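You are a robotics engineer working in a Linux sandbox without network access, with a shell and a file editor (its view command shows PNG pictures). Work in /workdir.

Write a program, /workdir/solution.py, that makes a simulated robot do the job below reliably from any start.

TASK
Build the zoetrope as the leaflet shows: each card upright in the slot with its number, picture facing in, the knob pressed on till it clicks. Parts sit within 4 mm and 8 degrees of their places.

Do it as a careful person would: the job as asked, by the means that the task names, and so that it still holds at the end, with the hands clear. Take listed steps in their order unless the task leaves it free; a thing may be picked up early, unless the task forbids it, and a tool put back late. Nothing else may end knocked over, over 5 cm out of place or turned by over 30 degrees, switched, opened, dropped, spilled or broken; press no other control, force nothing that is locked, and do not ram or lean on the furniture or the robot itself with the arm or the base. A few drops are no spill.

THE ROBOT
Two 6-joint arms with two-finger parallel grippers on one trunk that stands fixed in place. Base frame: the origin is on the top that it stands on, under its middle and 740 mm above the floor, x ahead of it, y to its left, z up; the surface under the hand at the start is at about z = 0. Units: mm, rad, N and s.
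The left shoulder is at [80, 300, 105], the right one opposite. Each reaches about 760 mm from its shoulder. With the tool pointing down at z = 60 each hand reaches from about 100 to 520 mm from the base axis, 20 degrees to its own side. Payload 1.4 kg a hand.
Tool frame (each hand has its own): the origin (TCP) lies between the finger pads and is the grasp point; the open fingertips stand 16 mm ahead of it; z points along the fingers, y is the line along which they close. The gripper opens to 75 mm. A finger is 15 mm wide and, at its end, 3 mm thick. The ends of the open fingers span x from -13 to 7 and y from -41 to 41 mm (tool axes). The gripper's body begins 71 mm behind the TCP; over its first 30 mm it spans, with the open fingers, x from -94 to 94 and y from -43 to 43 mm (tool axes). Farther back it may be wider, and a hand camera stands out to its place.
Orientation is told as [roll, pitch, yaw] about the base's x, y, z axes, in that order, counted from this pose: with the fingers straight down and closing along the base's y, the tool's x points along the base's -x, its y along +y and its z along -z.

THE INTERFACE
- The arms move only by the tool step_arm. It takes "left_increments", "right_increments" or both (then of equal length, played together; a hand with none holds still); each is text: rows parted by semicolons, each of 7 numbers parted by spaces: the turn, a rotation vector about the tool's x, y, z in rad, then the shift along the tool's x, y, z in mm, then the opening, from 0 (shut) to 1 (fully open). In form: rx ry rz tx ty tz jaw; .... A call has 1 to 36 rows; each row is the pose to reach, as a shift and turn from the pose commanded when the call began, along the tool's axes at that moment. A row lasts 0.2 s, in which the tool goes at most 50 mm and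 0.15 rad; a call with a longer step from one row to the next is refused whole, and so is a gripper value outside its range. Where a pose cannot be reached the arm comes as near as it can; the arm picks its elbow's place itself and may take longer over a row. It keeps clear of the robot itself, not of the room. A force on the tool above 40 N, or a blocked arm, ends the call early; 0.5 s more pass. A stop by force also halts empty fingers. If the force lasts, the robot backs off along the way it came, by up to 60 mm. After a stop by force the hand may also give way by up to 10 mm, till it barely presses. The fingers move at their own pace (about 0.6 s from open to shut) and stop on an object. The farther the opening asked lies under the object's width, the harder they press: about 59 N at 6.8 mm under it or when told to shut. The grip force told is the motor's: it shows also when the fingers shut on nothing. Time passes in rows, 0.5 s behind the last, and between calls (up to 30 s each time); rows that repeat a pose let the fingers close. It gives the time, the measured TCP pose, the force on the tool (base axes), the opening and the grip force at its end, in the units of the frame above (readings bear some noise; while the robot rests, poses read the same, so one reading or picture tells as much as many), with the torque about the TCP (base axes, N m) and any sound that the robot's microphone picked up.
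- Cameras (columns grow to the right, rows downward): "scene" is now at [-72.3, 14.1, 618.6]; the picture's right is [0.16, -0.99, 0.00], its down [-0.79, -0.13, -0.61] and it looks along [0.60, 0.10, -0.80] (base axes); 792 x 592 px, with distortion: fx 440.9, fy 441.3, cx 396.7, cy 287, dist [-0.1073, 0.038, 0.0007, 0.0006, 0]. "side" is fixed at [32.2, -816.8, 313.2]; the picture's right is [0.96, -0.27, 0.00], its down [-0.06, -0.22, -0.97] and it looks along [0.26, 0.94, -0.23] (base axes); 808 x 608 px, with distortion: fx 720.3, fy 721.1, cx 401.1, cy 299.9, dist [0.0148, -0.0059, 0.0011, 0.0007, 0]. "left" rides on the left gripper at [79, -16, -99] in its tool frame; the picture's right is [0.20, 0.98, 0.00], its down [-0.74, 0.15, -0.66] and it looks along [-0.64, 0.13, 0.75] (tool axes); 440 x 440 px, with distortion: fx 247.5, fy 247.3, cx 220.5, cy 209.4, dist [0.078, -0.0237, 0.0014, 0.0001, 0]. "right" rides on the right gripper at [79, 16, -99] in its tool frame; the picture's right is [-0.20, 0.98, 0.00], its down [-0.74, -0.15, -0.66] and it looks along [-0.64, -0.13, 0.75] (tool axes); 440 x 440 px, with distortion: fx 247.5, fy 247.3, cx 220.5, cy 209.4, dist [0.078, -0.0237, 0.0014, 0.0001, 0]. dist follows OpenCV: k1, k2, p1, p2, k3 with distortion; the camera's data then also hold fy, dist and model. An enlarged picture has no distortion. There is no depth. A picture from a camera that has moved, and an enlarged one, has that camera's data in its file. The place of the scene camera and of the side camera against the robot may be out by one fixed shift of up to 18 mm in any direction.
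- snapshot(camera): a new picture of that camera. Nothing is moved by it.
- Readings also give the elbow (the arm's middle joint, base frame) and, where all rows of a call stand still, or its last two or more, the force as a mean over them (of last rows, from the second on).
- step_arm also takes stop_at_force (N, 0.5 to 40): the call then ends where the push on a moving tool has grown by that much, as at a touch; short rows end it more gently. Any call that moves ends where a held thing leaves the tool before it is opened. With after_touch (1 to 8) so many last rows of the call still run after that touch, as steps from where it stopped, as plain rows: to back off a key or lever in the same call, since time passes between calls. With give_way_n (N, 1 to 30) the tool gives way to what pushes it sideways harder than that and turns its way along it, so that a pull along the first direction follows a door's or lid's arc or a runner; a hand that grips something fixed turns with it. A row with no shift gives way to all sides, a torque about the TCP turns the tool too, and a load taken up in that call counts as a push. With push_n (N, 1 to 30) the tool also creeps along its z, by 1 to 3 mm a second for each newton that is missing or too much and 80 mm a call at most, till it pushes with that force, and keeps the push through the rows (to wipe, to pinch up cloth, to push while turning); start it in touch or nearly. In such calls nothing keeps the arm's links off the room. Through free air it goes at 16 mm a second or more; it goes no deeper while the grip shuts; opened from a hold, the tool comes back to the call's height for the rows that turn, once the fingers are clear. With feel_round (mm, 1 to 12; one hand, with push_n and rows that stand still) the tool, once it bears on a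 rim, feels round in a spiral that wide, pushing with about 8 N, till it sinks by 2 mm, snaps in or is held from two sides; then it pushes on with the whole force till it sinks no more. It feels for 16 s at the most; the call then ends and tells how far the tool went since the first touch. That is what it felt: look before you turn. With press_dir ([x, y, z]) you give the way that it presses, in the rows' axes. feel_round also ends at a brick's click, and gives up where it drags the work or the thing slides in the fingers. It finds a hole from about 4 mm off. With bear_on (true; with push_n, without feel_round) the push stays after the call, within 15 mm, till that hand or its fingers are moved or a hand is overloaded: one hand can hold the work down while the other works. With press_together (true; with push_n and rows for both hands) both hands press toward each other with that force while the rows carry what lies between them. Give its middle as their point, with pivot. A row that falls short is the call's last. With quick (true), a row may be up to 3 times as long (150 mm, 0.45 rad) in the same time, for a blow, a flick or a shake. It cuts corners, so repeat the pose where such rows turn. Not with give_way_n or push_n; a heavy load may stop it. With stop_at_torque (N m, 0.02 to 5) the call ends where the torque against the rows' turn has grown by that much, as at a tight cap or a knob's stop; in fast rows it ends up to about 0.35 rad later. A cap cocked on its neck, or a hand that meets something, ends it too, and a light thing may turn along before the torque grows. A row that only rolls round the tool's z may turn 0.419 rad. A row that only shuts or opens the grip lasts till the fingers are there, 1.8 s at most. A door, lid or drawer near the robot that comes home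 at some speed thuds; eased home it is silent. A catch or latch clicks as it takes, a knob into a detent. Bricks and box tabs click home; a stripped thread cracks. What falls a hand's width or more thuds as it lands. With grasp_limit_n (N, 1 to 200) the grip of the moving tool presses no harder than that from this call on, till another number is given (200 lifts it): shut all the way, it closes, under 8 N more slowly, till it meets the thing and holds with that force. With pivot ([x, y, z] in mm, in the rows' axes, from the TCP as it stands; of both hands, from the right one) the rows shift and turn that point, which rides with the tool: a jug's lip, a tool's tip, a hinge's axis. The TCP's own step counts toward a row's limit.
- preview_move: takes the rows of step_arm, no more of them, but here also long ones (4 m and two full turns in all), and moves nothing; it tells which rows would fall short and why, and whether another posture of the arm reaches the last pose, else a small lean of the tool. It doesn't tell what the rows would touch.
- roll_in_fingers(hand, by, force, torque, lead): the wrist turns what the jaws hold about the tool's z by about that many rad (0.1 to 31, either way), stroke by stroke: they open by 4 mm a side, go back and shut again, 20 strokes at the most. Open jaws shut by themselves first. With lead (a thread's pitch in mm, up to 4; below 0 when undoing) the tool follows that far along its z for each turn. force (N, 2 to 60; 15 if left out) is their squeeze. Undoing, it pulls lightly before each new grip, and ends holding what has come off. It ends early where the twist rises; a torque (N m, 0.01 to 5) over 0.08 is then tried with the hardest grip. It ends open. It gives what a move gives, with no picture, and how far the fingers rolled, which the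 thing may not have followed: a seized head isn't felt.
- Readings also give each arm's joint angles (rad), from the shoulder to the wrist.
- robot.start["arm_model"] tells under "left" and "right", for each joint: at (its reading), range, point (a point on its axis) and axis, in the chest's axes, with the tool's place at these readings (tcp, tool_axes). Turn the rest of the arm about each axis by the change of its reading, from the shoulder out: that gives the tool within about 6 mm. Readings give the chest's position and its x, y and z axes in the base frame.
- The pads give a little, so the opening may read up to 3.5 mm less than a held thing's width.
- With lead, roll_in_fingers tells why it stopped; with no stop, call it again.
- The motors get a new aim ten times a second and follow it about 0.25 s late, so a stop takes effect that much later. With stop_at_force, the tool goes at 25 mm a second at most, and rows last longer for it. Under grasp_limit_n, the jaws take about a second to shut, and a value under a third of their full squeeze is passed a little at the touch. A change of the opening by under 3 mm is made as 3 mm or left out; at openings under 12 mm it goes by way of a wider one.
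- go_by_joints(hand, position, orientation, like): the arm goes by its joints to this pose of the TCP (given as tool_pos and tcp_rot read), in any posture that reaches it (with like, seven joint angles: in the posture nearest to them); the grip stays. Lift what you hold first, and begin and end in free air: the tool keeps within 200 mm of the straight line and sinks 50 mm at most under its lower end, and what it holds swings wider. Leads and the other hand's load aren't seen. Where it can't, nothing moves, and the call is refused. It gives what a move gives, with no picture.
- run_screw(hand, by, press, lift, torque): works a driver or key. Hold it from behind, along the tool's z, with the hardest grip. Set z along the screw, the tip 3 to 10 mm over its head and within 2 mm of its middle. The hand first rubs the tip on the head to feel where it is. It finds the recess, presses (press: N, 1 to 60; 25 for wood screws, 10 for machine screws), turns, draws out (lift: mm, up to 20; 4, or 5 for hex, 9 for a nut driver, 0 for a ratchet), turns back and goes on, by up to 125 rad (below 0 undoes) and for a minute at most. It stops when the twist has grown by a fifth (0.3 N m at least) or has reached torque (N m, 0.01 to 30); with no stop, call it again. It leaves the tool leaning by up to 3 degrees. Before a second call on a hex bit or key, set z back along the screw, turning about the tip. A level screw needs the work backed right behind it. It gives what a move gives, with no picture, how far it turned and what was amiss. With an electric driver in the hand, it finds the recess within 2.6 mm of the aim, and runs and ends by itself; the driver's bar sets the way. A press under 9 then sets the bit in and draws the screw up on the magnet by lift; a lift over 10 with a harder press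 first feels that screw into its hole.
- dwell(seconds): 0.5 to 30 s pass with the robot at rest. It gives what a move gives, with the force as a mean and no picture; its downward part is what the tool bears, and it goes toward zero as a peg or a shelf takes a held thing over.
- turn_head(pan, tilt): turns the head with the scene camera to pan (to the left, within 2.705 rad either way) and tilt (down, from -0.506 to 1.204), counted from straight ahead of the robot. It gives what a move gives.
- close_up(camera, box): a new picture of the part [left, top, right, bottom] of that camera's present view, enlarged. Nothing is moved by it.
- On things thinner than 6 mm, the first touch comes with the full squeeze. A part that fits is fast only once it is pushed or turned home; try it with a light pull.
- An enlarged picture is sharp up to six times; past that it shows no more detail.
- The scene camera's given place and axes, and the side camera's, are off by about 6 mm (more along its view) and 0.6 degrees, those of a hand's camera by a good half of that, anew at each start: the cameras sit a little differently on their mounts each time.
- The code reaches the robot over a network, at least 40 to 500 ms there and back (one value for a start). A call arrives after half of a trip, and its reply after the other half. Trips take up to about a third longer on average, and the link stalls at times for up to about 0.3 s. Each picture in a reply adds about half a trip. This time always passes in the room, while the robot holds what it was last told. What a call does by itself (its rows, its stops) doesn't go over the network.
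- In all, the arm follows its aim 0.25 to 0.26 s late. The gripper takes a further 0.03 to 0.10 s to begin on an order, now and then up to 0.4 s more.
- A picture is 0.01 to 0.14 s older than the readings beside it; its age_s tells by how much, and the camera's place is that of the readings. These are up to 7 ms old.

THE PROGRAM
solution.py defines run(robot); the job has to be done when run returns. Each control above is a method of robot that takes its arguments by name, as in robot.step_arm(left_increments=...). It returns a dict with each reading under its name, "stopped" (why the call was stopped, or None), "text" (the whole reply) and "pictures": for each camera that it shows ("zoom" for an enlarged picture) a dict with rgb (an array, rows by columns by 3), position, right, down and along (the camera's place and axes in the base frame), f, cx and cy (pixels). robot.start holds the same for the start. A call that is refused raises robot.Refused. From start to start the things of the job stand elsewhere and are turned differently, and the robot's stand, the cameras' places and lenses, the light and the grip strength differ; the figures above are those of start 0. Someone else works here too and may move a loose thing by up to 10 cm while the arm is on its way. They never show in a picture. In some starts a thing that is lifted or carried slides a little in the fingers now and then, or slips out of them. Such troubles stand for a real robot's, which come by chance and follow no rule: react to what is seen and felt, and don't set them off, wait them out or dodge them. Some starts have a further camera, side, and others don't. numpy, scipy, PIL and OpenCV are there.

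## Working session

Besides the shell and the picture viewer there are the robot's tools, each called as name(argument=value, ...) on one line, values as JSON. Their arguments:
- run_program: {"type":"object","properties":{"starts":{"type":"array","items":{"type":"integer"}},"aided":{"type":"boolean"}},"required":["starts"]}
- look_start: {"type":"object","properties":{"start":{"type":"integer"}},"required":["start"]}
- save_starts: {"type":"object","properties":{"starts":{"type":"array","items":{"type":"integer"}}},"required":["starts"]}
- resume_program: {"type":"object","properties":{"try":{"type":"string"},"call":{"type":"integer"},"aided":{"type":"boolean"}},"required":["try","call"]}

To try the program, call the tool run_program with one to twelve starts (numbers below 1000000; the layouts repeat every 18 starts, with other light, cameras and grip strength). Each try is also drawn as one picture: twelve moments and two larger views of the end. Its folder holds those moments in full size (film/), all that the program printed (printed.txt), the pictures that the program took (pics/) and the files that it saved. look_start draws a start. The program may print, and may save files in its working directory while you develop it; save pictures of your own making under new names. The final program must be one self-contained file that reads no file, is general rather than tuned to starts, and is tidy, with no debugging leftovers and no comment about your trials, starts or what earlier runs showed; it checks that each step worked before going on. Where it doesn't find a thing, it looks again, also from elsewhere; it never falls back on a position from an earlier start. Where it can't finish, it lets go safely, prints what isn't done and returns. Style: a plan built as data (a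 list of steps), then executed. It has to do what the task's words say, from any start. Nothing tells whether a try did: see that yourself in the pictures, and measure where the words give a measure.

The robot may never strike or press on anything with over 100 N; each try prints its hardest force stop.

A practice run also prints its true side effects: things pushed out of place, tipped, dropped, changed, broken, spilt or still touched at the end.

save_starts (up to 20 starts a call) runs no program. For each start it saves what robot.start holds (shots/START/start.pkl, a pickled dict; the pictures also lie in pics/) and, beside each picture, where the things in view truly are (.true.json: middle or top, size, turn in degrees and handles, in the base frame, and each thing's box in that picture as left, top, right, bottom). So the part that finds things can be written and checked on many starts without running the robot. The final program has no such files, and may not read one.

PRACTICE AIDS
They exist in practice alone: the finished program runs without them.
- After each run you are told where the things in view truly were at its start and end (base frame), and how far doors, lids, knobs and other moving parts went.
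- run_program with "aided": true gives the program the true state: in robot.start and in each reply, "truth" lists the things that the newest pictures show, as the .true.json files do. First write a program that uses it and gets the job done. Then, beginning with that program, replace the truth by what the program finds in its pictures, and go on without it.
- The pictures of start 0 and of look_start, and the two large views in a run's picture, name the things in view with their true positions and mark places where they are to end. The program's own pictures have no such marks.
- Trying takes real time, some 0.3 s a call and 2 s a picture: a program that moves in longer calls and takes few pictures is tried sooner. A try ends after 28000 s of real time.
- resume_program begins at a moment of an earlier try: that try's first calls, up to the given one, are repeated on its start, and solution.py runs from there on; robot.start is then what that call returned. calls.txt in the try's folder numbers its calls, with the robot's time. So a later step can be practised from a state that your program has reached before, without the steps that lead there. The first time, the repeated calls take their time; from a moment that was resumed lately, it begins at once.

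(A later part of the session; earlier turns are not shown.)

```bash
cd /workdir && cat src/g_eyes.py src/g_find.py
```

```text
# ---------------------------------------------------------------- keeping known things in sight

class Eyes(Rig):
    """Takes pictures and corrects the belief by the outlines that they show."""

    def picture(self, camera, X=None, margin=0.0):
        """A new view, enlarged to hold the points X with a margin (mm) where that pays."""
        K, dist, size = self.lenses[camera]
        if X is not None:
            Y = apply(inv(self.at(camera + " camera")), X)
            depth = np.maximum(Y[:, 2:], 30)
            xy = np.clip(np.vstack([(Y[:, :2] + s * margin) / depth for s in (-1, 1)]), -1.1, 1.1)
            uv = cv2.projectPoints(np.insert(xy, 2, 1, axis=1), np.zeros(3), np.zeros(3), K, dist)[0][:, 0].clip(0, size)
            half = size * max(1 / 6, (np.ptp(uv, axis=0) / size).max()) / 2
            if half[0] < 0.45 * size[0]:
                middle = np.clip((uv.min(0) + uv.max(0)) / 2, half, size - half)
                box = [int(v) for v in (*(middle - half), *(middle + half))]
                return View(self.robot.close_up(camera=camera, box=box)["pictures"]["zoom"], camera)
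        return View(self.robot.snapshot(camera=camera)["pictures"][camera], camera)

    def screens(self, camera, name=None):
        """All that may hide a thing from a camera, or be mirrored in a glossy card, as (frame in the camera's, shape, margin)."""
        mirrored = (HOLDER, PARTS["disc"].shape) if name in CARDS and name in self.belief.shape and tilt(self.at(name)) < 0.6 else ()
        screens = [(T, body, 6.0 if body in mirrored else 1.0) for T, body in self.things((name, "board"))]
        for side in SIDES:
            hand, *rest = self.arm_bodies(side)
            screens += [(*hand, 1.0 if side in (camera, self.belief.parent.get(name)) else 4.0)] * (name != side)
            screens += [(*body, 4.0) for body in rest[2 * (side == camera):]]
        eye = inv(self.at(camera + " camera"))
        return [(eye @ T, body, grow) for T, body, grow in screens]

    def visibility(self, camera, name, shape):
        """A function that tells which points of a thing, at a pose in the camera's frame, nothing else hides."""
        screens = self.screens(camera, name)
        middles = np.array([apply(T, body.middle) for T, body, _ in screens])
        radii = np.array([body.radius + grow + shape.radius for _, body, grow in screens])

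        def visible(M, P):
            aim, seen = apply(M, shape.middle), np.ones(len(P), bool)
            apart = np.linalg.norm(middles - np.clip(middles @ aim / (aim @ aim), 0, 1)[:, None] * aim, axis=1)
            for T, body, grow in (screens[k] for k in np.flatnonzero(apart < radii)):
                X, eye = apply(inv(T) @ M, P), inv(T)[:3, 3]
                for solid in body.solids:
                    seen &= ~solid.hides(X, eye, grow)
            return seen
        return visible

    def in_view(self, view, name):
        """The share of a thing that a view should show."""
        M, shape = self.belief.between(view.camera + " camera", name)[0], self.belief.shape[name]
        return (view.shows(view.pixels(apply(M, shape.cloud))) & self.visibility(view.camera, name, shape)(M, shape.cloud)).mean()

    def facing(self, camera, name):
        """How squarely a camera sees a card's front or back, 0 to 1."""
        return abs(unit(self.belief.between(name, camera + " camera")[0][:3, 3] - PARTS[name].shape.middle)[0])

    def match(self, view, name, shape, guesses=(np.eye(4),), slack=0):
        """The best match of a thing's outline from some guessed moves of it, with that guess and the match's noise."""
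        M, J = self.belief.between(view.camera + " camera", name)
        visible, options = self.visibility(view.camera, name, shape), []

        def outline(pose):
            edges = shape.outline(inv(pose)[:3, 3])
            seen = visible(pose, edges[0])
            return [column[seen] for column in edges]

        for guess in guesses:
            eye, size = inv(M @ guess)[:3, 3], min(shape.radius, 80)
            far, A, rates = math.dist(eye, shape.middle), adjoint(pointing(shape.middle, eye)), adjoint(inv(guess)) @ J
            noise = A @ doubt_of(0.002 + 0.12 / size, (0.08 + far / 4000, 0.08 + far / 4000, 0.2 + 0.14 * far / size)) @ A.T
            found = match_outline(view, M @ guess, rates @ self.belief.P @ rates.T + noise + slack, outline)
            if found and found.count >= 16 and found.surprise < 40:
                options.append((found, guess, noise))
        return max(options, key=lambda option: option[0].merit, default=(None, None, None))

    def adopt(self, view, name, found, guess, noise, slack=0):
        self.belief.shift(name, guess, slack)
        self.belief.learn(self.belief.between(view.camera + " camera", name)[1], found.information, found.pull, noise)
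        if name in PARTS and self.belief.parent[name] in ("board", "disc"):
            self.keep_above_ground(name)

    def keep_above_ground(self, name):
        """Corrects a belief by which a part reaches into what it lies on."""
        cloud, T = PARTS[name].shape.cloud, self.at(name)
        depth = self.floor(apply(T, cloud), -6) - apply(T, cloud)[:, 2]
        if self.belief.parent[name] == "disc":
            x, y, z = apply(self.belief.place[name], cloud).T
            depth = np.where((np.abs(np.hypot(x, y) - NUMBER_RADIUS) < 5) & (z > 0), DISC_TOP - z, depth)
        if depth.max() > 1:
            rate = np.concatenate([np.cross(cloud[depth.argmax()], T[2, :3]), T[2, :3]])
            self.belief.learn(self.belief.between(self.belief.parent[name], name)[1], 4 * np.outer(rate, rate), 4 * rate * depth.max(), 0)

    def slippage(self, name):
        """The doubt that a slide between the pads leaves about a held part."""
        A = adjoint(inv(self.belief.place[name]) @ frame(None, PAD))
        return A @ doubt_of((0.02, 0.07, 0.02), (4, 0.4, 4)) @ A.T

    def leeway(self, name):
        """How a part may have moved unnoticed: some guesses, and the doubt about each."""
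        parent = self.belief.parent[name]
        if parent in SIDES:
            pads = inv(self.belief.place[name]) @ frame(None, PAD)
            return [pads @ frame(rot(EY * turn)) @ inv(pads) for turn in (0, -0.15, 0.15, -0.33, 0.33)], 1.5 * self.slippage(name)
        if parent == "stand":
            return [frame()], doubt_of((0.02, 0.02, 0.03), (0.5, 0.5, 8))
        if parent == "disc":
            return [frame(rot(EX * turn)) for turn in (0, -0.2, 0.2)], doubt_of(0.06, (1, 2, 5))
        return [frame()], doubt_of(0.05, (8, 8, 2))

    def sight(self, view, name, least=0.36, may_have_moved=True):
        """Corrects the belief by a thing's outline in a view. Gives how well that fits (0..1), and 0 if it isn't there."""
        shape = hand_shape(self.arms[name].width) if name in SIDES else self.belief.shape[name]
        found, guess, noise = self.match(view, name, shape)
        slack, others, contrast = 0, [], 0.75 if shape.pattern else 1.0
        if found and shape.pattern:
            turn, fit = pattern_turn(view, found.M, shape.pattern, self.visibility(view.camera, name, shape))
            turn = wrap(turn, PARTS[name].period)
            if fit > 0.5 and abs(turn) > 0.025:
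                others.append(([spun(turn + found.step[2])], doubt_of((0, 0, 0.03), 0), 0.0))
        telling = self.facing(view.camera, name) > 0.2 if name in CARDS else self.belief.parent[name] not in SIDES.keys() - {view.camera}
        fits = found and found.score > 0.7 * contrast and found.surprise < 14
        if name in PARTS and name != "stand" and may_have_moved and telling and not fits:
            others.append((*self.leeway(name), 0.1))
        for guesses, doubt, lead in others:
            second, *rest = self.match(view, name, shape, guesses, doubt)
            plain = second and second.count > (70 if name in CARDS else 40) and second.closure > 0.45
            if plain and second.merit - lead > max(0.4, found.merit if found else 0):
                found, (guess, noise), slack = second, rest, doubt
        if not found or found.score < least * contrast:
            return 0.0
        self.adopt(view, name, found, guess, noise, slack)
        return found.score

    def view_of(self, camera, *names, frame_by=None):
        X = points_of((self.at(name), self.belief.shape[name]) for name in names) if frame_by is None else frame_by
        return self.picture(camera, X, 8 + 3 * max(self.belief.deviation(camera + " camera", name) for name in names))

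    def look(self, camera, *names, frame_by=None):
        """Takes one picture of some things and gives the names of those that it shows."""
        view = self.view_of(camera, *names, frame_by=frame_by)
        return [name for name in names if self.sight(view, name)]

    def take_bearings(self, camera):
        """A wide view, in which the camera has checked its own place by known things."""
        view = self.picture(camera)
        marks = [name for name in ("ring", "disc", *CARDS) if camera in SIDES and name in self.belief.shape and not self.holder(name)]
        for name in ["stand", "board"] + [name for name in marks if self.in_view(view, name) > 0.6][:4]:
            if name in self.belief.shape:
                self.sight(view, name, 0.6)
        return view


# ---------------------------------------------------------------- finding things

CELL = 2.5
TABLE = np.stack(np.meshgrid(np.arange(-20, 700, CELL), np.arange(-800, 800, CELL), 0.0, indexing="ij"), -1)[:, :, 0]


def likeness(tones, colour):
    low, high = np.transpose(colour)
    return np.clip(np.minimum(tones - low, high - tones) / 0.1 + 0.5, 0, 1).prod(-1)


def nearness(X, point):
    return 1 / (1 + dots(X - point, X - point) / 250 ** 2)


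def mark_of(name):
    """The middle of a part's coloured patch."""
    return EZ * 14 if name in ("stand", *CARDS) else PARTS[name].shape.middle


def other_way_up(name):
    return frame(rot(EX * math.pi), EZ * PARTS[name].height)


def attitudes(name, fallen):
    """Groups of ways in which a part may lie, each with its doubt (rad). Of two that fit alike, the earlier one counts."""
    around = [rot(EZ * k * math.pi / 6) for k in range(12)]
    if name in CARDS:
        upright = around if fallen else [around[0], around[1], around[-1]], (0.01, 0.03, 0.2)
        flat = [rot(EY * s * math.pi / 2) for s in (-1, 1)]
        leaning = [rot(axis * angle) @ R for axis in (EX, EY) for angle in (-1.05, -0.5, 0.5, 1.05, math.pi / 2) for R in flat]
        down = [([turn @ R for turn in around[:6] for R in group], doubt) for group, doubt in ((flat, (0.2, 0.1, 0.1)), (leaning, 0.2))]
        return [upright] + down * fallen
    if PARTS[name].patch > 50:
        return [([np.eye(3)], (0.003, 0.003, 0.02))] + [([np.eye(3)], (0.12, 0.12, 0.02))] * (name != "stand")
    aslant = [turn @ rot(EY * 0.5) for turn in around[::2]]
    lying = [turn @ rot(EY * (math.pi / 2 if PARTS[name].reversible else 1.25)) for turn in around]
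    return [([rot(EX * math.pi)], 0.015)] * (not PARTS[name].reversible) + [([np.eye(3)], 0.015), (aslant + lying, (0.22, 0.22, 0.01))]


def read_card(view, M):
    """The name of the card whose outline is at M, by its number (None if that isn't plain), and its pose with top and front put right."""
    readings = [(0.7, None, M)]
    for pose in (M @ flip @ spun(turn) for flip in (frame(), other_way_up(CARDS[0])) for turn in (0, math.pi)):
        s = 1 if inv(pose)[0, 3] > 0 else -1
        y, z = np.meshgrid(np.arange(-14.5, 14.6, 0.33), np.arange(-9.3 - s, 9.4 + s, 0.33))
        X = np.stack([0 * y + 1.5 * s, s * y, z + card_number(1, s)[1]], -1)
        face = sample(view.blurred(0.8), view.pixels(apply(pose, X))).mean(-1)
        inks = (inked(card_number(n, s)[0], np.stack([y, z], -1)[4:-4, 4:-4]) for n in NUMBERS)
        fits = [float(cv2.matchTemplate(s * face, ink, cv2.TM_CCOEFF_NORMED).max()) for ink in inks]
        if max(fits) > sorted(fits)[-2] + 0.04:
            readings.append((max(fits), CARDS[np.argmax(fits)], pose))
    return max(readings, key=lambda reading: reading[0])[1:]


@dataclass
class Find:
    score: float = 0.0
    name: str = None
    pose: np.ndarray = None
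    view: View = None
    unread: bool = False        # a card's outline whose number can't be made out


class Finder(Eyes):
    """Finds things by their colour in a wide view, and then by their outline in an enlarged one."""

    def __init__(self, robot):
        super().__init__(robot)
        self.last_seen, self.variation = {}, cycle((0, 0.13, -0.13))

    def viewpoints(self, sides, point, turns, dips, distances):
        """Hands and poses in which their cameras look at a point through the gap between the fingers."""
        poses = []
        for side, turn, dip, far in product(sides, turns, dips, distances):
            R = tool_axes(bearing(point - FOOT[side]) + turn, math.pi / 2 - dip - 0.8)
            sight = unit((-math.sin(0.8), 0.115 * SIDES[side], math.cos(0.8)))
            poses.append((side, frame(R, point - R @ (far * sight + self.belief.place[side + " camera"][:3, 3]))))
        return poses

    def face(self, pan, dip=0.95):
        if math.dist((pan, dip), self.reply["head pan, tilt"]) > 0.2:
            self.read(self.robot.turn_head(pan=pan, tilt=dip))
            self.belief.place["head"] = camera_frame(self.robot.snapshot(camera="scene")["pictures"]["scene"])
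            self.belief.loosen("scene camera", doubt_of(0.012, 3))

    def chart(self, camera):
        """A wide view, its colours against the table's, and the mask of what nothing known covers."""
        view = self.take_bearings(camera)
        free = np.ones(view.rgb.shape[:2], np.uint8)
        flat = [PEG] + [PARTS[name].shape for name in ("disc", "ring") if self.last_seen.keys() - {"disc", "ring"}]
        for T, shape, _ in self.screens(camera):
            for Y in (apply(T, solid.corners) for solid in shape.solids):
                if Y[:, 2].max() > 20 and shape not in flat:
                    cv2.fillConvexPoly(free, cv2.convexHull(view.pixels(Y[Y[:, 2] > 20]).astype(np.int32)), 0)
        free = cv2.erode(free * (view.rgb.max(-1) > 0), np.ones((3, 3)))
        logs = np.log(view.blurred(0.8) + 4) @ np.array([[0, 1, 0], [1, -1, 1], [0, 0, -1]], np.float32)
        X = TABLE[8:-60:4, 140:-140:4]
        uv = view.pixels(apply(inv(self.at(camera + " camera")), X))
        tones = sample(logs, uv) - BOARD_TONE * (self.floor(X) > self.floor(TABLE[0, 0]))[..., None]
        bare = view.shows(uv) & (sample(free, uv) > 0)
        return view, logs - np.median(tones[bare] if bare.any() else logs.reshape(-1, 3), 0).astype(np.float32), free

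    def vantages(self):
        """Poses in which a hand's camera overlooks the table, each with how well it sees the table's points."""
        cloud, X = self.obstacles(), TABLE[::8, ::8]
        for side, heading, roll in product(SIDES, np.linspace(-1.2, 1.2, 7) + next(self.variation), (0, -1.7, 1.7)):
            K, _, size = self.lenses[side]
            for reach, lean in ((200, 0.2), (330, 0.5), (400, 0.3)):
                T = frame(tool_axes(heading, lean) @ rot(EZ * roll), FOOT[side] + rot(EZ * heading) @ (reach, 0, 80))
                q = self.belief.joints_for(side, T)
                if joint_margin(q) > 0.05 and self.room(side, q, cloud, FULL_OPENING) > 30:
                    Y = apply(inv(T @ self.belief.place[side + " camera"]), X)
                    uv = (Y @ K.T)[..., :2] / np.maximum(Y[..., 2:], 1e-3) / size
                    yield side, T, ((uv > 0.1) & (uv < (0.9, 0.4))).all(-1) / (1 + (dots(Y, Y) / 450 ** 2) ** 2)

    def charts(self, near):
        """Charts from ever other places: a hand that is near, the head, the head with the arms aside, the hands, the head turned."""
        for side in self.empty_hands():
            if math.dist(self.at(side)[:3, 3], near) < 200 and self.last_seen:
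                yield self.chart(side)
        yield self.chart("scene")
        for side in SIDES:
            self.park(side)
        self.face(bearing(near))
        view, _, free = chart = self.chart("scene")
        yield chart
        X, vantages = TABLE[::8, ::8], list(self.vantages())
        uv = view.pixels(apply(inv(self.at("scene camera")), X))
        wanted = nearness(X, near) ** 2 * (1 - 0.85 * view.shows(uv) * sample(free, uv))
        for _ in range(7 if vantages else 0):
            side, T, seen = max(vantages, key=lambda vantage: (vantage[2] * wanted).sum())
            wanted *= 1 - 0.95 * seen
            with suppress(Trouble):
                self.travel(side, T, FULL_OPENING)
                yield self.chart(side)
        for side in SIDES:
            self.park(side)
            self.face(0.7 * SIDES[side])
            yield self.chart("scene")

    def expected(self, name):
        """Where to begin looking for a thing."""
        if "board" not in self.belief.shape:
            return EX * 350
        return self.last_seen.get(name, apply(self.at("board"), (0, -250, 0) if name in CARDS else (-100, 150, 0)))

    def spots(self, chart, name, count):
        """The places where a chart shows patches of a thing's colour and size, best first."""
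        (view, tones, free), part = chart, PARTS[name]
        like = likeness(tones, part.colour)
        if name == "washer":
            like *= np.clip(cv2.morphologyEx(tones[..., 0] - tones[..., 2], cv2.MORPH_TOPHAT, np.ones((19, 19))) / 0.2, 0, 1)
        if name in CARDS and name in self.last_seen:
            like = np.maximum(like, likeness(tones, BLACKISH))
        eye = self.at(view.camera + " camera")
        X = TABLE + EZ * (self.floor(TABLE[0, 0]) + 18)
        uv = view.pixels(apply(inv(eye), X))
        like = sample((like * free).astype(np.float32), uv) * view.shows(uv)
        inner, outer = (2 * round(width / CELL / 2) + 1 for width in (part.patch, part.patch + 50))
        within = cv2.blur(like, (inner, inner))
        about = (cv2.blur(like, (outer, outer)) * outer ** 2 - within * inner ** 2) / (outer ** 2 - inner ** 2)
        worth = cv2.GaussianBlur(within - 1.3 * about, (0, 0), inner / 6)
        worth *= 0.5 + 0.5 * nearness(X, self.expected(name))
        places = []
        while len(places) < count and worth.max() > 0.04:
            row, column = np.unravel_index(worth.argmax(), worth.shape)
            places.append(X[row, column])
            cv2.circle(worth, (int(column), int(row)), inner // 2 + 8, 0, -1)
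        return places

    def ground(self, point, margin=0.0):
        """The height of what a fallen part would lie on."""
        if self.belief.parent.get("disc") == "stand" and math.dist(point[:2], self.at("disc")[:2, 3]) < 74 + margin:
            return self.at("disc")[2, 3] + DISC_TOP
        return self.floor(point, margin)

    def lay(self, name, R, spot, eye):
        """The pose of a part that lies in a given attitude on the line of sight through a spot."""
        X = (PARTS[name].shape.cloud - mark_of(name)) @ R.T
        low = X[:, 2].min()
        for level in (self.ground(spot, 1000), self.floor(spot, 1000), self.floor(spot, -1000)):
            spot = eye + (spot - eye) * (level - low - eye[2]) / (spot - eye)[2]
            if self.ground(spot + X[X[:, 2] < low + 1].mean(0)) >= level:
                break
        return frame(R, spot - R @ mark_of(name))

    def examine(self, camera, spot, *names):
        """Tries to find a thing (or one of some cards) at a spot in an enlarged view."""
        name, belief, eye = names[0], self.belief, self.at(camera + " camera")
        part, fallen, shape = PARTS[name], name in self.last_seen, ANY_CARD if name in CARDS else PARTS[name].shape
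        view = self.picture(camera, apply(self.lay(name, np.eye(3), spot, eye[:3, 3]), shape.cloud), 35 + 25 * fallen)
        best, visible = Find(view=view), self.visibility(camera, name, shape)
        for group, turn in attitudes(name, fallen):
            if best.score > 0.8 and len(group) > 1:
                break
            poses = [self.lay(name, R, spot, eye[:3, 3]) for R in group]
            belief.put("trial", camera + " camera", inv(eye) @ poses[0])
            doubt = doubt_of(turn, (4 + part.patch / 12 + 6 * (name in CARDS and fallen),) * 2 + (3 if len(group) < 4 else 6,))
            found, label, fit = self.match(view, "trial", shape, [inv(poses[0]) @ T for T in poses], doubt)[0], name, 1.0
            for _ in range(2 if shape.pattern else 0):
                if found:
                    angle, fit = pattern_turn(view, found.M, shape.pattern, visible)
                    belief.put("trial", camera + " camera", found.M @ spun(angle))
                    found = self.match(view, "trial", shape, slack=doubt_of(turn, 2))[0]
            if found and name in CARDS:
                label, found.M = read_card(view, found.M)
            score = min(found.merit, found.closure) if found and fit > 0.5 and found.count > 40 else 0.0
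            if label in names and score > best.score + 0.05:
                best = Find(score, label, eye @ found.M, view)
            elif label is None and fallen and score > max(0.75, 3 * best.score) and found.count > 85:
                best = Find(score / 3, name, eye @ found.M, view, unread=True)
        return best

    def settle(self, find):
        """Enters a thing that was found into the belief."""
        name, T, view = find.name, find.pose, find.view
        shape, R, eye = PARTS[name].shape, T[:3, :3], self.at(view.camera + " camera")[:3, 3]
        askew = np.cross(R @ np.round(R[2] ** 5), EZ)
        level = np.abs(R[2]).max() > math.cos(0.06)
        laid = self.lay(name, rot(askew) @ R if level else R, apply(T, mark_of(name)), eye)
        middle = apply(laid, shape.middle)
        propped = name in self.last_seen and view.camera != "scene" and T[2, 3] > laid[2, 3] + 4
        sure = level and name != "washer" and not propped and self.ground(middle, 12) == self.floor(middle, -12)
        lean, A = 0.01 + 0.02 * (name in CARDS) if level else 2 / shape.radius, adjoint(frame(laid[:3, :3].T))
        doubt = A @ doubt_of((lean, lean, 0.05), (5, 5, 0.3 if sure else 5)) @ A.T
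        self.belief.put(name, "board", inv(self.at("board")) @ (T if propped else laid), doubt, shape)
        self.sight(view, name)
        if middle[2] > self.ground(middle) > self.floor(middle):
            self.belief.attach(name, "disc")

    def search(self, name, charts):
        for chart in charts:
            best = Find()
            for spot in self.spots(chart, name, 5):
                best = max(best, self.examine(chart[0].camera, spot, name), key=lambda find: find.score)
                if best.score > (0.45 if name in ("disc", *CARDS) else 0.72):
                    return best
            if best.unread:
                self.settle(best)
                with suppress(Trouble):
                    best = self.examine_closely(name)
                self.belief.shape.pop(name, None)
            if best.score > 0.55:
                return best
        raise Trouble(f"the {name} is nowhere to be seen")

    def go_to_see(self, name):
        """Takes an empty hand to where its camera has a good view of a part. Gives that hand."""
        shape, pose, things = PARTS[name].shape, self.at(name), self.things((name, "board"))
        point, cloud = apply(pose, shape.middle), self.obstacles(["board"])

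        def cost(side, T):
            eye = apply(T, self.belief.place[side + " camera"][:3, 3])
            hidden = [solid.hides(apply(inv(F) @ pose, shape.cloud), apply(inv(F), eye), 1.0) for F, body in things for solid in body.solids]
            facing = abs(unit(eye - point) @ pose[:3, 0]) if name in CARDS else 0.0
            return self.strain(side, T, FULL_OPENING, cloud) + 8 * np.any(hidden, 0).mean() - 6 * min(facing, 0.6) + math.dist(eye, point) / 100

        poses = self.viewpoints(self.empty_hands(), point, np.linspace(-1.8, 1.8, 7), (0.5, 0.7, 1.0, 1.3), (250, 310, 380))
        return self.travel_to_best(poses, cost)

    def examine_closely(self, name):
        """Looks afresh, and from close by, at the place where a part is thought to be."""
        side = self.go_to_see(name)
        del self.belief.shape[name]
        self.take_bearings(side)
        return self.examine(side, apply(self.at(name), PARTS[name].shape.middle), name)

    def look_closer(self, name):
        """Makes sure of how a fallen part lies."""
        find, self.belief.shape[name] = self.examine_closely(name), PARTS[name].shape
        if not self.sight(find.view, name, max(0.6, find.score - 0.08)) and find.score > 0.5:
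            self.settle(find)
            self.look("scene", name)

    def find(self, name, *first):
        """Looks for a loose part afresh, in the charts given and then from elsewhere."""
        self.belief.shape.pop(name, None)
        self.settle(self.search(name, chain(first, self.charts(self.expected(name)))))
        if name in self.last_seen and tilt(self.at(name)) > 0.2 and not PARTS[name].shape.pattern:
            with suppress(Trouble):
                self.look_closer(name)
        self.last_seen.pop(name, None)
        self.face(bearing(self.at("stand")[:3, 3]))

    def find_board(self):
        find, belief = self.search("stand", self.charts(self.expected("stand"))), self.belief
        T, view = find.pose, find.view
        belief.put("board", None, frame(None, (*T[:2, 3], BOARD_THICK)), doubt_of((0.002, 0.002, 0.06), (15, 15, 2)), BOARD)
        belief.put("stand", "board", frame(), doubt_of(0.002, (3, 3, 0.2)), PARTS["stand"].shape)
        self.sight(view, "stand")
        self.face(bearing(T[:3, 3]))
        if "board" not in self.look("scene", "stand", "board"):
            raise Trouble("the board's edges don't show")
        self.find_leaflet()
        for k, place in enumerate(PEG_PLACES):
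            belief.put(f"peg {k}", "board", frame(None, place), shape=PEG)

    def find_leaflet(self):
        """Finds the leaflet behind the board by its print, so that the arms keep clear of it."""
        view = self.picture("scene")
        y, z = np.meshgrid(np.arange(-450, 451, 2.0), np.arange(20, 220, 2.0))
        uv = view.pixels(apply(self.belief.between("scene camera", "board")[0], np.stack([175 + 0.56 * z, y, z - 10], -1)))
        texture = (np.abs(np.diff(sample(view.blurred(0.8), uv)[..., 1], axis=0)) * view.shows(uv)[1:]).mean(0)
        middle = y[0, np.convolve(texture, np.ones(200), "same").argmax()]
        self.belief.put("leaflet", "board", frame(None, EY * middle), shape=LEAFLET)

    def find_cards(self):
        """Finds the twelve cards and reads their numbers."""
        missing = list(CARDS)
        for name in CARDS:
            self.belief.shape.pop(name, None)
            self.belief.shape.pop("holder of " + name, None)
        for chart in self.charts(self.expected(CARDS[0])):
            for spot in self.spots(chart, missing[0], len(missing) + 4):
                find = self.examine(chart[0].camera, spot, *missing)
                if find.score > 0.5:
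                    self.settle(find)
                    self.belief.put("holder of " + find.name, "board", self.belief.place[find.name], shape=HOLDER)
                    missing.remove(find.name)
                if not missing:
                    return
        raise Trouble(f"{', '.join(missing)} nowhere to be seen")
```

```bash
cd /workdir && cat src/h_plan.py
```

```text
# ---------------------------------------------------------------- choosing grasps

LEANS = np.radians([-30, -20, -10, 0, 10, 15, 20, 25, 30, 35, 40, 45, 55, 60, 65, 75, 90, 105, 120])
ROUND = [spun(k * math.pi / 12) for k in range(24)]
BACK = frame(None, -40 * EZ)


@dataclass
class Grasp:
    name: str
    side: str
    tool: np.ndarray            # the hand's frame in the part's
    goal: np.ndarray = None     # where the part is taken to
    cost: float = 0.0
    turned_over: bool = False
    presses: bool = False       # the fingers are shut and only bear on the part

    @property
    def width(self):
        if self.name in CARDS:
            return round(np.abs(self.tool[:2, 1]) @ (CARD_THICK, CARD_WIDTH), 1)
        return STEM if self.name == "knob" and self.tool[2, 2] > 0.7 else PARTS[self.name].width

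    @property
    def by_edges(self):
        return self.name in CARDS and self.width > 20

    @property
    def opening(self):
        return 0.0 if self.presses else self.width + (9 if self.by_edges else 15)


def cheapest(grasps):
    return min((grasp for grasp in grasps if grasp.cost < math.inf), key=lambda grasp: grasp.cost, default=None)


def grip_frame(height, lean):
    R = tool_axes(0, lean)
    return frame(R, EZ * height - R @ PAD)


def plain_grasps(name, side):
    """The grasps by which a part can be built in, each with its turn about the part's axis and its lean."""
    for lean, turn in product(LEANS, ROUND[6::12] if name in CARDS else ROUND):
        yield Grasp(name, side, turn @ grip_frame(PARTS[name].grip, lean), cost=2 * lean ** 2), turn, lean


def stem_grasps(side):
    """Grasps of the knob that leave its head free for the other hand."""
    return [Grasp("knob", side, turn @ grip_frame(3, math.pi + lean), cost=2 * lean ** 2) for turn, lean in product(ROUND, LEANS[:10])]


def card_grasps(name, side, pose):
    """Grasps of a fallen card. Those of its lower end cost less, since they leave its top free for the other hand."""
    for turn, angle, (height, way) in product(ROUND[6::12], np.radians(range(-90, 91, 15)), ((13, math.pi), (49, 0))):
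        yield Grasp(name, side, turn @ grip_frame(height, way + angle), cost=height / 8)
    s = math.copysign(1, pose[2, 0])
    slope = math.atan2(s * pose[2, 1], s * pose[2, 0])
    rolls = {round(share * slope, 1) for share in (0, 0.5, 1) if abs(share * slope) < 0.7}
    for turn, lean, roll, height in product(ROUND[::12], np.radians(range(-72, 73, 12)), rolls, range(7, 56, 8)):
        tool = spun(roll) @ frame(rot(EY * s * math.pi / 2), EZ * height) @ turn @ grip_frame(0, lean)
        reach = CARD_THICK / 2 + CARD_WIDTH / 2 * abs(math.sin(roll)) + apply(grip_frame(0, lean), FINGERTIP)[:, 2].min()
        cost = 3 + 8 * lean ** 2 + 5 * roll ** 2 + abs(height - 15) / 10 + 3 * (height > 25)
        yield Grasp(name, side, frame(None, -s * reach * spun(roll)[:3, 0]) @ tool, cost=cost)


def presses_on(name, side, pose):
    """Ways to bear with the fingertips on the upper face of a part."""
    shape = PARTS[name].shape
    top = shape.cloud[shape.cloud @ pose[2, :3] > (shape.cloud @ pose[2, :3]).max() - 0.7]
    points = (0.85 * top + 0.15 * top.mean(0))[::1 + len(top) // 16]
    if name in CARDS:
        points = block([math.copysign(CARD_THICK / 2, pose[2, 0])], (-10, 0, 10), (8, 20, 31, 42, 54))
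    for turn, (lean, aside) in product(ROUND[::2], ((0, 0), (0.3, 0), (0.6, 0), (-0.3, 0), (-0.6, 0), (0, 0.5), (0, -0.5))):
        R = turn[:3, :3] @ rot(EX * aside) @ tool_axes(0, lean)
        tip = min(FINGERTIP @ R.T, key=lambda corner: corner[2]) if lean else R @ FINGERTIP.mean(0)
        for point in points:
            cost = 5 * (lean ** 2 + aside ** 2) + abs(point[1]) / 6 + abs(point[2] - shape.middle[2]) / 15
            yield Grasp(name, side, inv(pose) @ frame(R, apply(pose, point) - tip), cost=cost, presses=True)


def free_length(name, tool):
    """How far over a held part's foot the spindle may reach without meeting the hand."""
    heights = np.arange(0, 150, 2.0)
    X = apply(inv(tool), np.outer(heights, EZ))
    return heights[np.min([solid.distance(X) for solid in hand_shape(PARTS[name].width).solids], 0) < 6].min(initial=150)


class Planner(Finder):
    """Chooses hands, grasps and places to put things."""

    def __init__(self, robot):
        super().__init__(robot)
        self.failed_grasps = []

    def slot(self, name):
        return self.at("disc") @ SLOTS[name]

    def spindle_over(self, point):
        """How far the spindle reaches over a point; nothing unless the point is on its axis."""
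        x, y, z = apply(inv(self.at("stand")), point)
        return max(SPINDLE_TIP - z, 0.0) if math.hypot(x, y) < 12 else 0.0

    def strain(self, side, T, width, cloud):
        """How awkward a pose is for a hand; infinite where it can't be taken."""
        q = self.belief.joints_for(side, T)
        if joint_margin(q) < 0.05 or q[2] < 0.6:
            return math.inf
        bodies = self.arm_bodies(side, q, width)[:4]
        rooms = (gap(bodies, cloud, 20) - 1, self.own_room(side, q, width) / 4, self.headroom(bodies[1:]) / 3 - 2)
        if min(rooms) <= 0 or self.headroom(bodies[:1]) < -1.2:
            return math.inf
        posture = 0.15 / joint_margin(q) + 0.3 / (q[2] - 0.5) + 0.6 * q[4] ** 2 + 0.3 * q[5] ** 2
        return posture + sum(3 / room for room in rooms) + 0.5 * max(0.7 - self.headroom(bodies[:1], 5), 0)

    def rater(self, but=()):
        """A function for the strain of a grasp with its part at a pose and on the way down to it; it remembers its answers."""
        cloud, known = self.obstacles(("board", *but)), {}

        def rate(grasp, pose, rise):
            T = pose @ grasp.tool
            key = (grasp.side, rise, (T[:3].round(2) + 0.0).tobytes())
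            if key not in known:
                known[key] = self.strain(grasp.side, raised(T, rise), grasp.opening, cloud)
                if known[key] < math.inf:
                    known[key] += self.strain(grasp.side, T, grasp.opening, cloud)
            return known[key]
        return rate

    def cost_to_take(self, grasp, pose, rate):
        T = pose @ grasp.tool
        if T[2, 2] > -0.6:
            return math.inf
        failed = [F for side, F in self.failed_grasps if side == grasp.side and math.dist(T[:3, 3], F[:3, 3]) < 40]
        return grasp.cost + rate(grasp, pose, 40) + 25 * T[2, 1] ** 2 * (not grasp.presses) + sum(2 + 3 * (stride(T, F) < 60) for F in failed)

    def best_goal(self, grasp, goals, rate):
        """The cost of the easiest of a held part's allowed end poses, and that pose."""
        spindle = self.spindle_over(goals[0][:3, 3])
        if spindle and grasp.name == "knob" and grasp.tool[2, 2] > -0.55:
            return math.inf, goals[0]       # too slanted to press with
        drop = max(4.0, spindle - free_length(grasp.name, grasp.tool)) if spindle else 0.0
        rise = round(spindle - drop + 20) if spindle else 35
        return min(((rate(grasp, raised(goal, drop), rise) + drop / 15, goal) for goal in goals), key=lambda option: option[0])

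    def choose(self, name, goals, start=None, rate=None):
        """The best grasp by which a part gets to one of the goals, or None. A held part has only its present grasp."""
        rate, grasps, ends = rate or self.rater([name]), [], {}
        if self.holder(name):
            grasp = Grasp(name, self.holder(name), inv(self.belief.place[name]))
            grasp.cost, grasp.goal = self.best_goal(grasp, goals, rate)
            return cheapest([grasp])
        start = self.at(name) if start is None else start
        for side, over in product(self.empty_hands(), {False, PARTS[name].reversible}):
            for grasp, turn, lean in plain_grasps(name, side):
                cost = self.cost_to_take(grasp, start @ other_way_up(name) if over else start, rate)
                if cost < math.inf:
                    key = (side, lean) if len(goals) == len(ROUND) else len(ends)
                    if key not in ends:
                        onward, goal = self.best_goal(grasp, goals, rate)
                        ends[key] = (onward, goal @ turn)
                    grasps.append(replace(grasp, cost=cost + ends[key][0], goal=ends[key][1] @ inv(turn), turned_over=over))
        return cheapest(grasps)

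    def choose_any(self, name):
        """The best grasp of a fallen card or an upturned knob, to be handed on."""
        rate, pose, grasps = self.rater([name]), self.at(name), []
        for side in self.empty_hands():
            grasps += card_grasps(name, side, pose) if name in CARDS else stem_grasps(side) * (name == "knob")
        return cheapest(replace(grasp, cost=self.cost_to_take(grasp, pose, rate), goal=raised(pose, 60)) for grasp in grasps)

    def choose_drag(self, name):
        """How to draw a part more into the open with the fingertips, or None."""
        pose, rate = self.at(name), self.rater([name])
        corners = apply(pose, np.vstack([solid.corners for solid in PARTS[name].shape.solids]))
        cloud = np.vstack([self.obstacles([name, "board"]), *(rod(a, b, r - 10, 9) for a, b, r in TRUNK)])
        shadow, ground = Solid([(x, y, z) for x, y, _ in corners for z in (-999, 999)]), corners[:, 2].min()
        cloud = cloud[(shadow.distance(cloud) < 130) & (cloud[:, 2] > ground + 3)]
        low = cloud[cloud[:, 2] < ground + 14]

        def room(shift):
            way = [shadow.distance(low - share * shift).min(initial=2) for share in np.linspace(0, 1, 12)]
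            return (shadow.distance(cloud - shift) - 0.3 * (cloud[:, 2] - ground)).min(initial=25) + 3 * (min(way) - way[0])

        presses = (grasp for side in self.empty_hands() for grasp in presses_on(name, side, pose))
        presses = sorted((replace(grasp, cost=self.cost_to_take(grasp, pose, rate)) for grasp in presses), key=lambda grasp: grasp.cost)
        shifts = np.vstack([circle(far, 0, 24) for far in (25, 45, 65)])
        for shift in sorted(shifts, key=lambda shift: norm(shift) / 20 - room(shift))[:16]:
            way = [frame(None, share * shift) @ pose for share in (0.25, 0.5, 0.75, 1)]
            grasp = cheapest(replace(g, cost=g.cost + max(rate(g, T, 0) for T in way), goal=way[-1]) for g in presses[:40])
            if grasp and grasp.cost < 30:
                return grasp
        return None

    def turnings(self, name):
        """For each way that the disc may be turned: a card's slot (as a list of goals), the card's pose, and the rater of grasps."""
        now, cases = self.belief.place["disc"], []
        for turn in ROUND:
            self.belief.place["disc"] = now @ turn
            cases.append(([self.slot(name)], self.at(name), self.rater([name])))
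        self.belief.place["disc"] = now
        return cases

    def meeting(self, name, cases):
        """How the other hand takes a held part to bring it to a goal in one of the cases; the grasp's goal is where the hands meet."""
        giver, rate = self.holder(name), self.rater([name])
        given, taker = Grasp(name, giver, inv(self.belief.place[name])), other(giver)
        fingers, takes, options = points_of((given.tool, shape) for shape in (hand_shape(given.opening), self.arms[giver].camera)), [], []
        for take, _, _ in plain_grasps(name, taker):
            apart = gap([(take.tool, hand_shape(take.opening)), (take.tool, self.arms[taker].camera)], fingers)
            if apart > 8:
                takes.append(replace(take, cost=min(self.best_goal(take, goals, onward)[0] for goals, _, onward in cases) + 30 / apart))
        takes = sorted(takes, key=lambda take: take.cost)[:12]
        for point in block((230, 320), (-160, 0, 160), (170, 260)):
            risk = point[2] / 100 + 3 * (math.dist(point[:2], self.at("stand")[:2, 3]) < 150)
            for swing, lean, roll in product((-0.5, 0, 0.5), (0, 0.5, 1, 1.5), (-1.6, -0.8, 0, 0.8, 1.6)):
                pose = frame(tool_axes(bearing(point - FOOT[giver]) + swing, lean) @ rot(EZ * roll), point) @ inv(given.tool)
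                options += [replace(take, cost=take.cost + risk + rate(given, pose, 0) + rate(take, pose, 0), goal=pose)
                            for take in takes if joint_margin(self.belief.joints_for(taker, pose @ take.tool @ BACK)) > 0.15]
        for take in sorted((take for take in options if take.cost < math.inf), key=lambda take: take.cost):
            first, second = (self.arm_bodies(g.side, self.belief.joints_for(g.side, take.goal @ g.tool)) for g in (given, take))
            if min(gap(first[2:], points_of(second)), gap(second[2:], points_of(first))) > 35:
                return take
        return None

    def free_spots(self, name):
        """Some level places with room about them, in easy reach of one hand and if it can be of both."""
        radius, X = PARTS[name].shape.radius, apply(self.at("board"), block(range(-240, 160, 20), range(-400, 401, 20), [0]))
        uneven = self.floor(X, radius + 15) != self.floor(X, -radius - 15)
        room = cKDTree(self.obstacles([name, "board"])[:, :2]).query(X[:, :2])[0] - radius
        reach = {side: np.linalg.norm((X - foot)[:, :2], axis=1) for side, foot in FOOT.items()}
        near, far = reach.get(self.holder(name), np.minimum(*reach.values())), np.maximum(*reach.values())
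        cost = 0.6 * np.abs(near - 290) + 0.4 * (far - 420).clip(0) + (230 - X[:, 0]).clip(0) + 300 * uneven - np.minimum(room, 90)
        spots = []
        for k in np.argsort(cost):
            if len(spots) < 4 and room[k] > 20 and all(math.dist(X[k], spot) > 90 for spot in spots):
                spots.append(X[k])
        return spots

    def lying_at(self, name, spot, R=np.eye(3)):
        """The poses of a part that lies at a spot in an attitude, turned any way."""
        return [self.lay(name, turn[:3, :3] @ R, spot, spot + 1000 * EZ) for turn in ROUND]

    def detour(self, name, goals):
        """A grasp that takes a part to a free spot, upright if it can be, from where it can be taken to a goal."""
        spots = self.free_spots(name)
        for spot in spots:
            grasp = self.choose(name, self.lying_at(name, spot))
            if grasp and self.choose(name, goals, grasp.goal):
                return grasp
        for spot in spots:
            grasps = filter(None, (self.choose(name, [T]) for T in self.lying_at(name, spot, self.at(name)[:3, :3])[::2]))
            options = [(grasp.cost + onward.cost, grasp) for grasp in grasps for onward in [self.choose(name, goals, grasp.goal)] if onward]
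            if options:
                return min(options, key=lambda option: option[0])[1]
        return None

    def watch_from(self, side, point, busy):
        """Puts a hand where its camera sees a point from beside the other hand, and is clear of its `busy` poses."""
        worker = other(side)
        postures = [q for q in (self.belief.joints_for(worker, T) for T in busy) if q is not None]
        postures += [(a + b) / 2 for a, b in zip(postures, postures[1:])]
        arm = points_of(body for q in (None, *postures) for body in self.arm_bodies(worker, q))
        cloud, mount = self.obstacles(["board"]), self.belief.place[side + " camera"]
        own_view = bearing(point - apply(busy[-1], self.belief.place[worker + " camera"][:3, 3]))

        def cost(T):
            strain, sight = self.strain(side, T, FULL_OPENING, cloud), point - apply(T, mount[:3, 3])
            if strain == math.inf or not 0.95 < unit(sight) @ (T @ mount)[:3, 2]:
                return math.inf
            apart = gap(self.arm_bodies(side, self.belief.joints_for(side, T))[:4], arm, 100)
            angle = abs(wrap(bearing(sight) - own_view, math.pi))
            return strain / 2 + (100 / max(apart, 1)) ** 2 + 2 * (angle - 1.15) ** 2 + norm(sight) / 200 - 2 * unit(sight)[2]

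        best = min((T for _, T in self.viewpoints([side], point, (-0.6, -0.3, 0, 0.3, 0.6), (0.35, 0.55), (290, 350, 420))), key=cost)
        if cost(best) > 14:
            self.park(side)
        elif cost(self.at(side)) > cost(best) + 0.8 or math.dist(self.at(side + " camera")[:3, 3], point) < 260:
            self.travel(side, best, FULL_OPENING)
```

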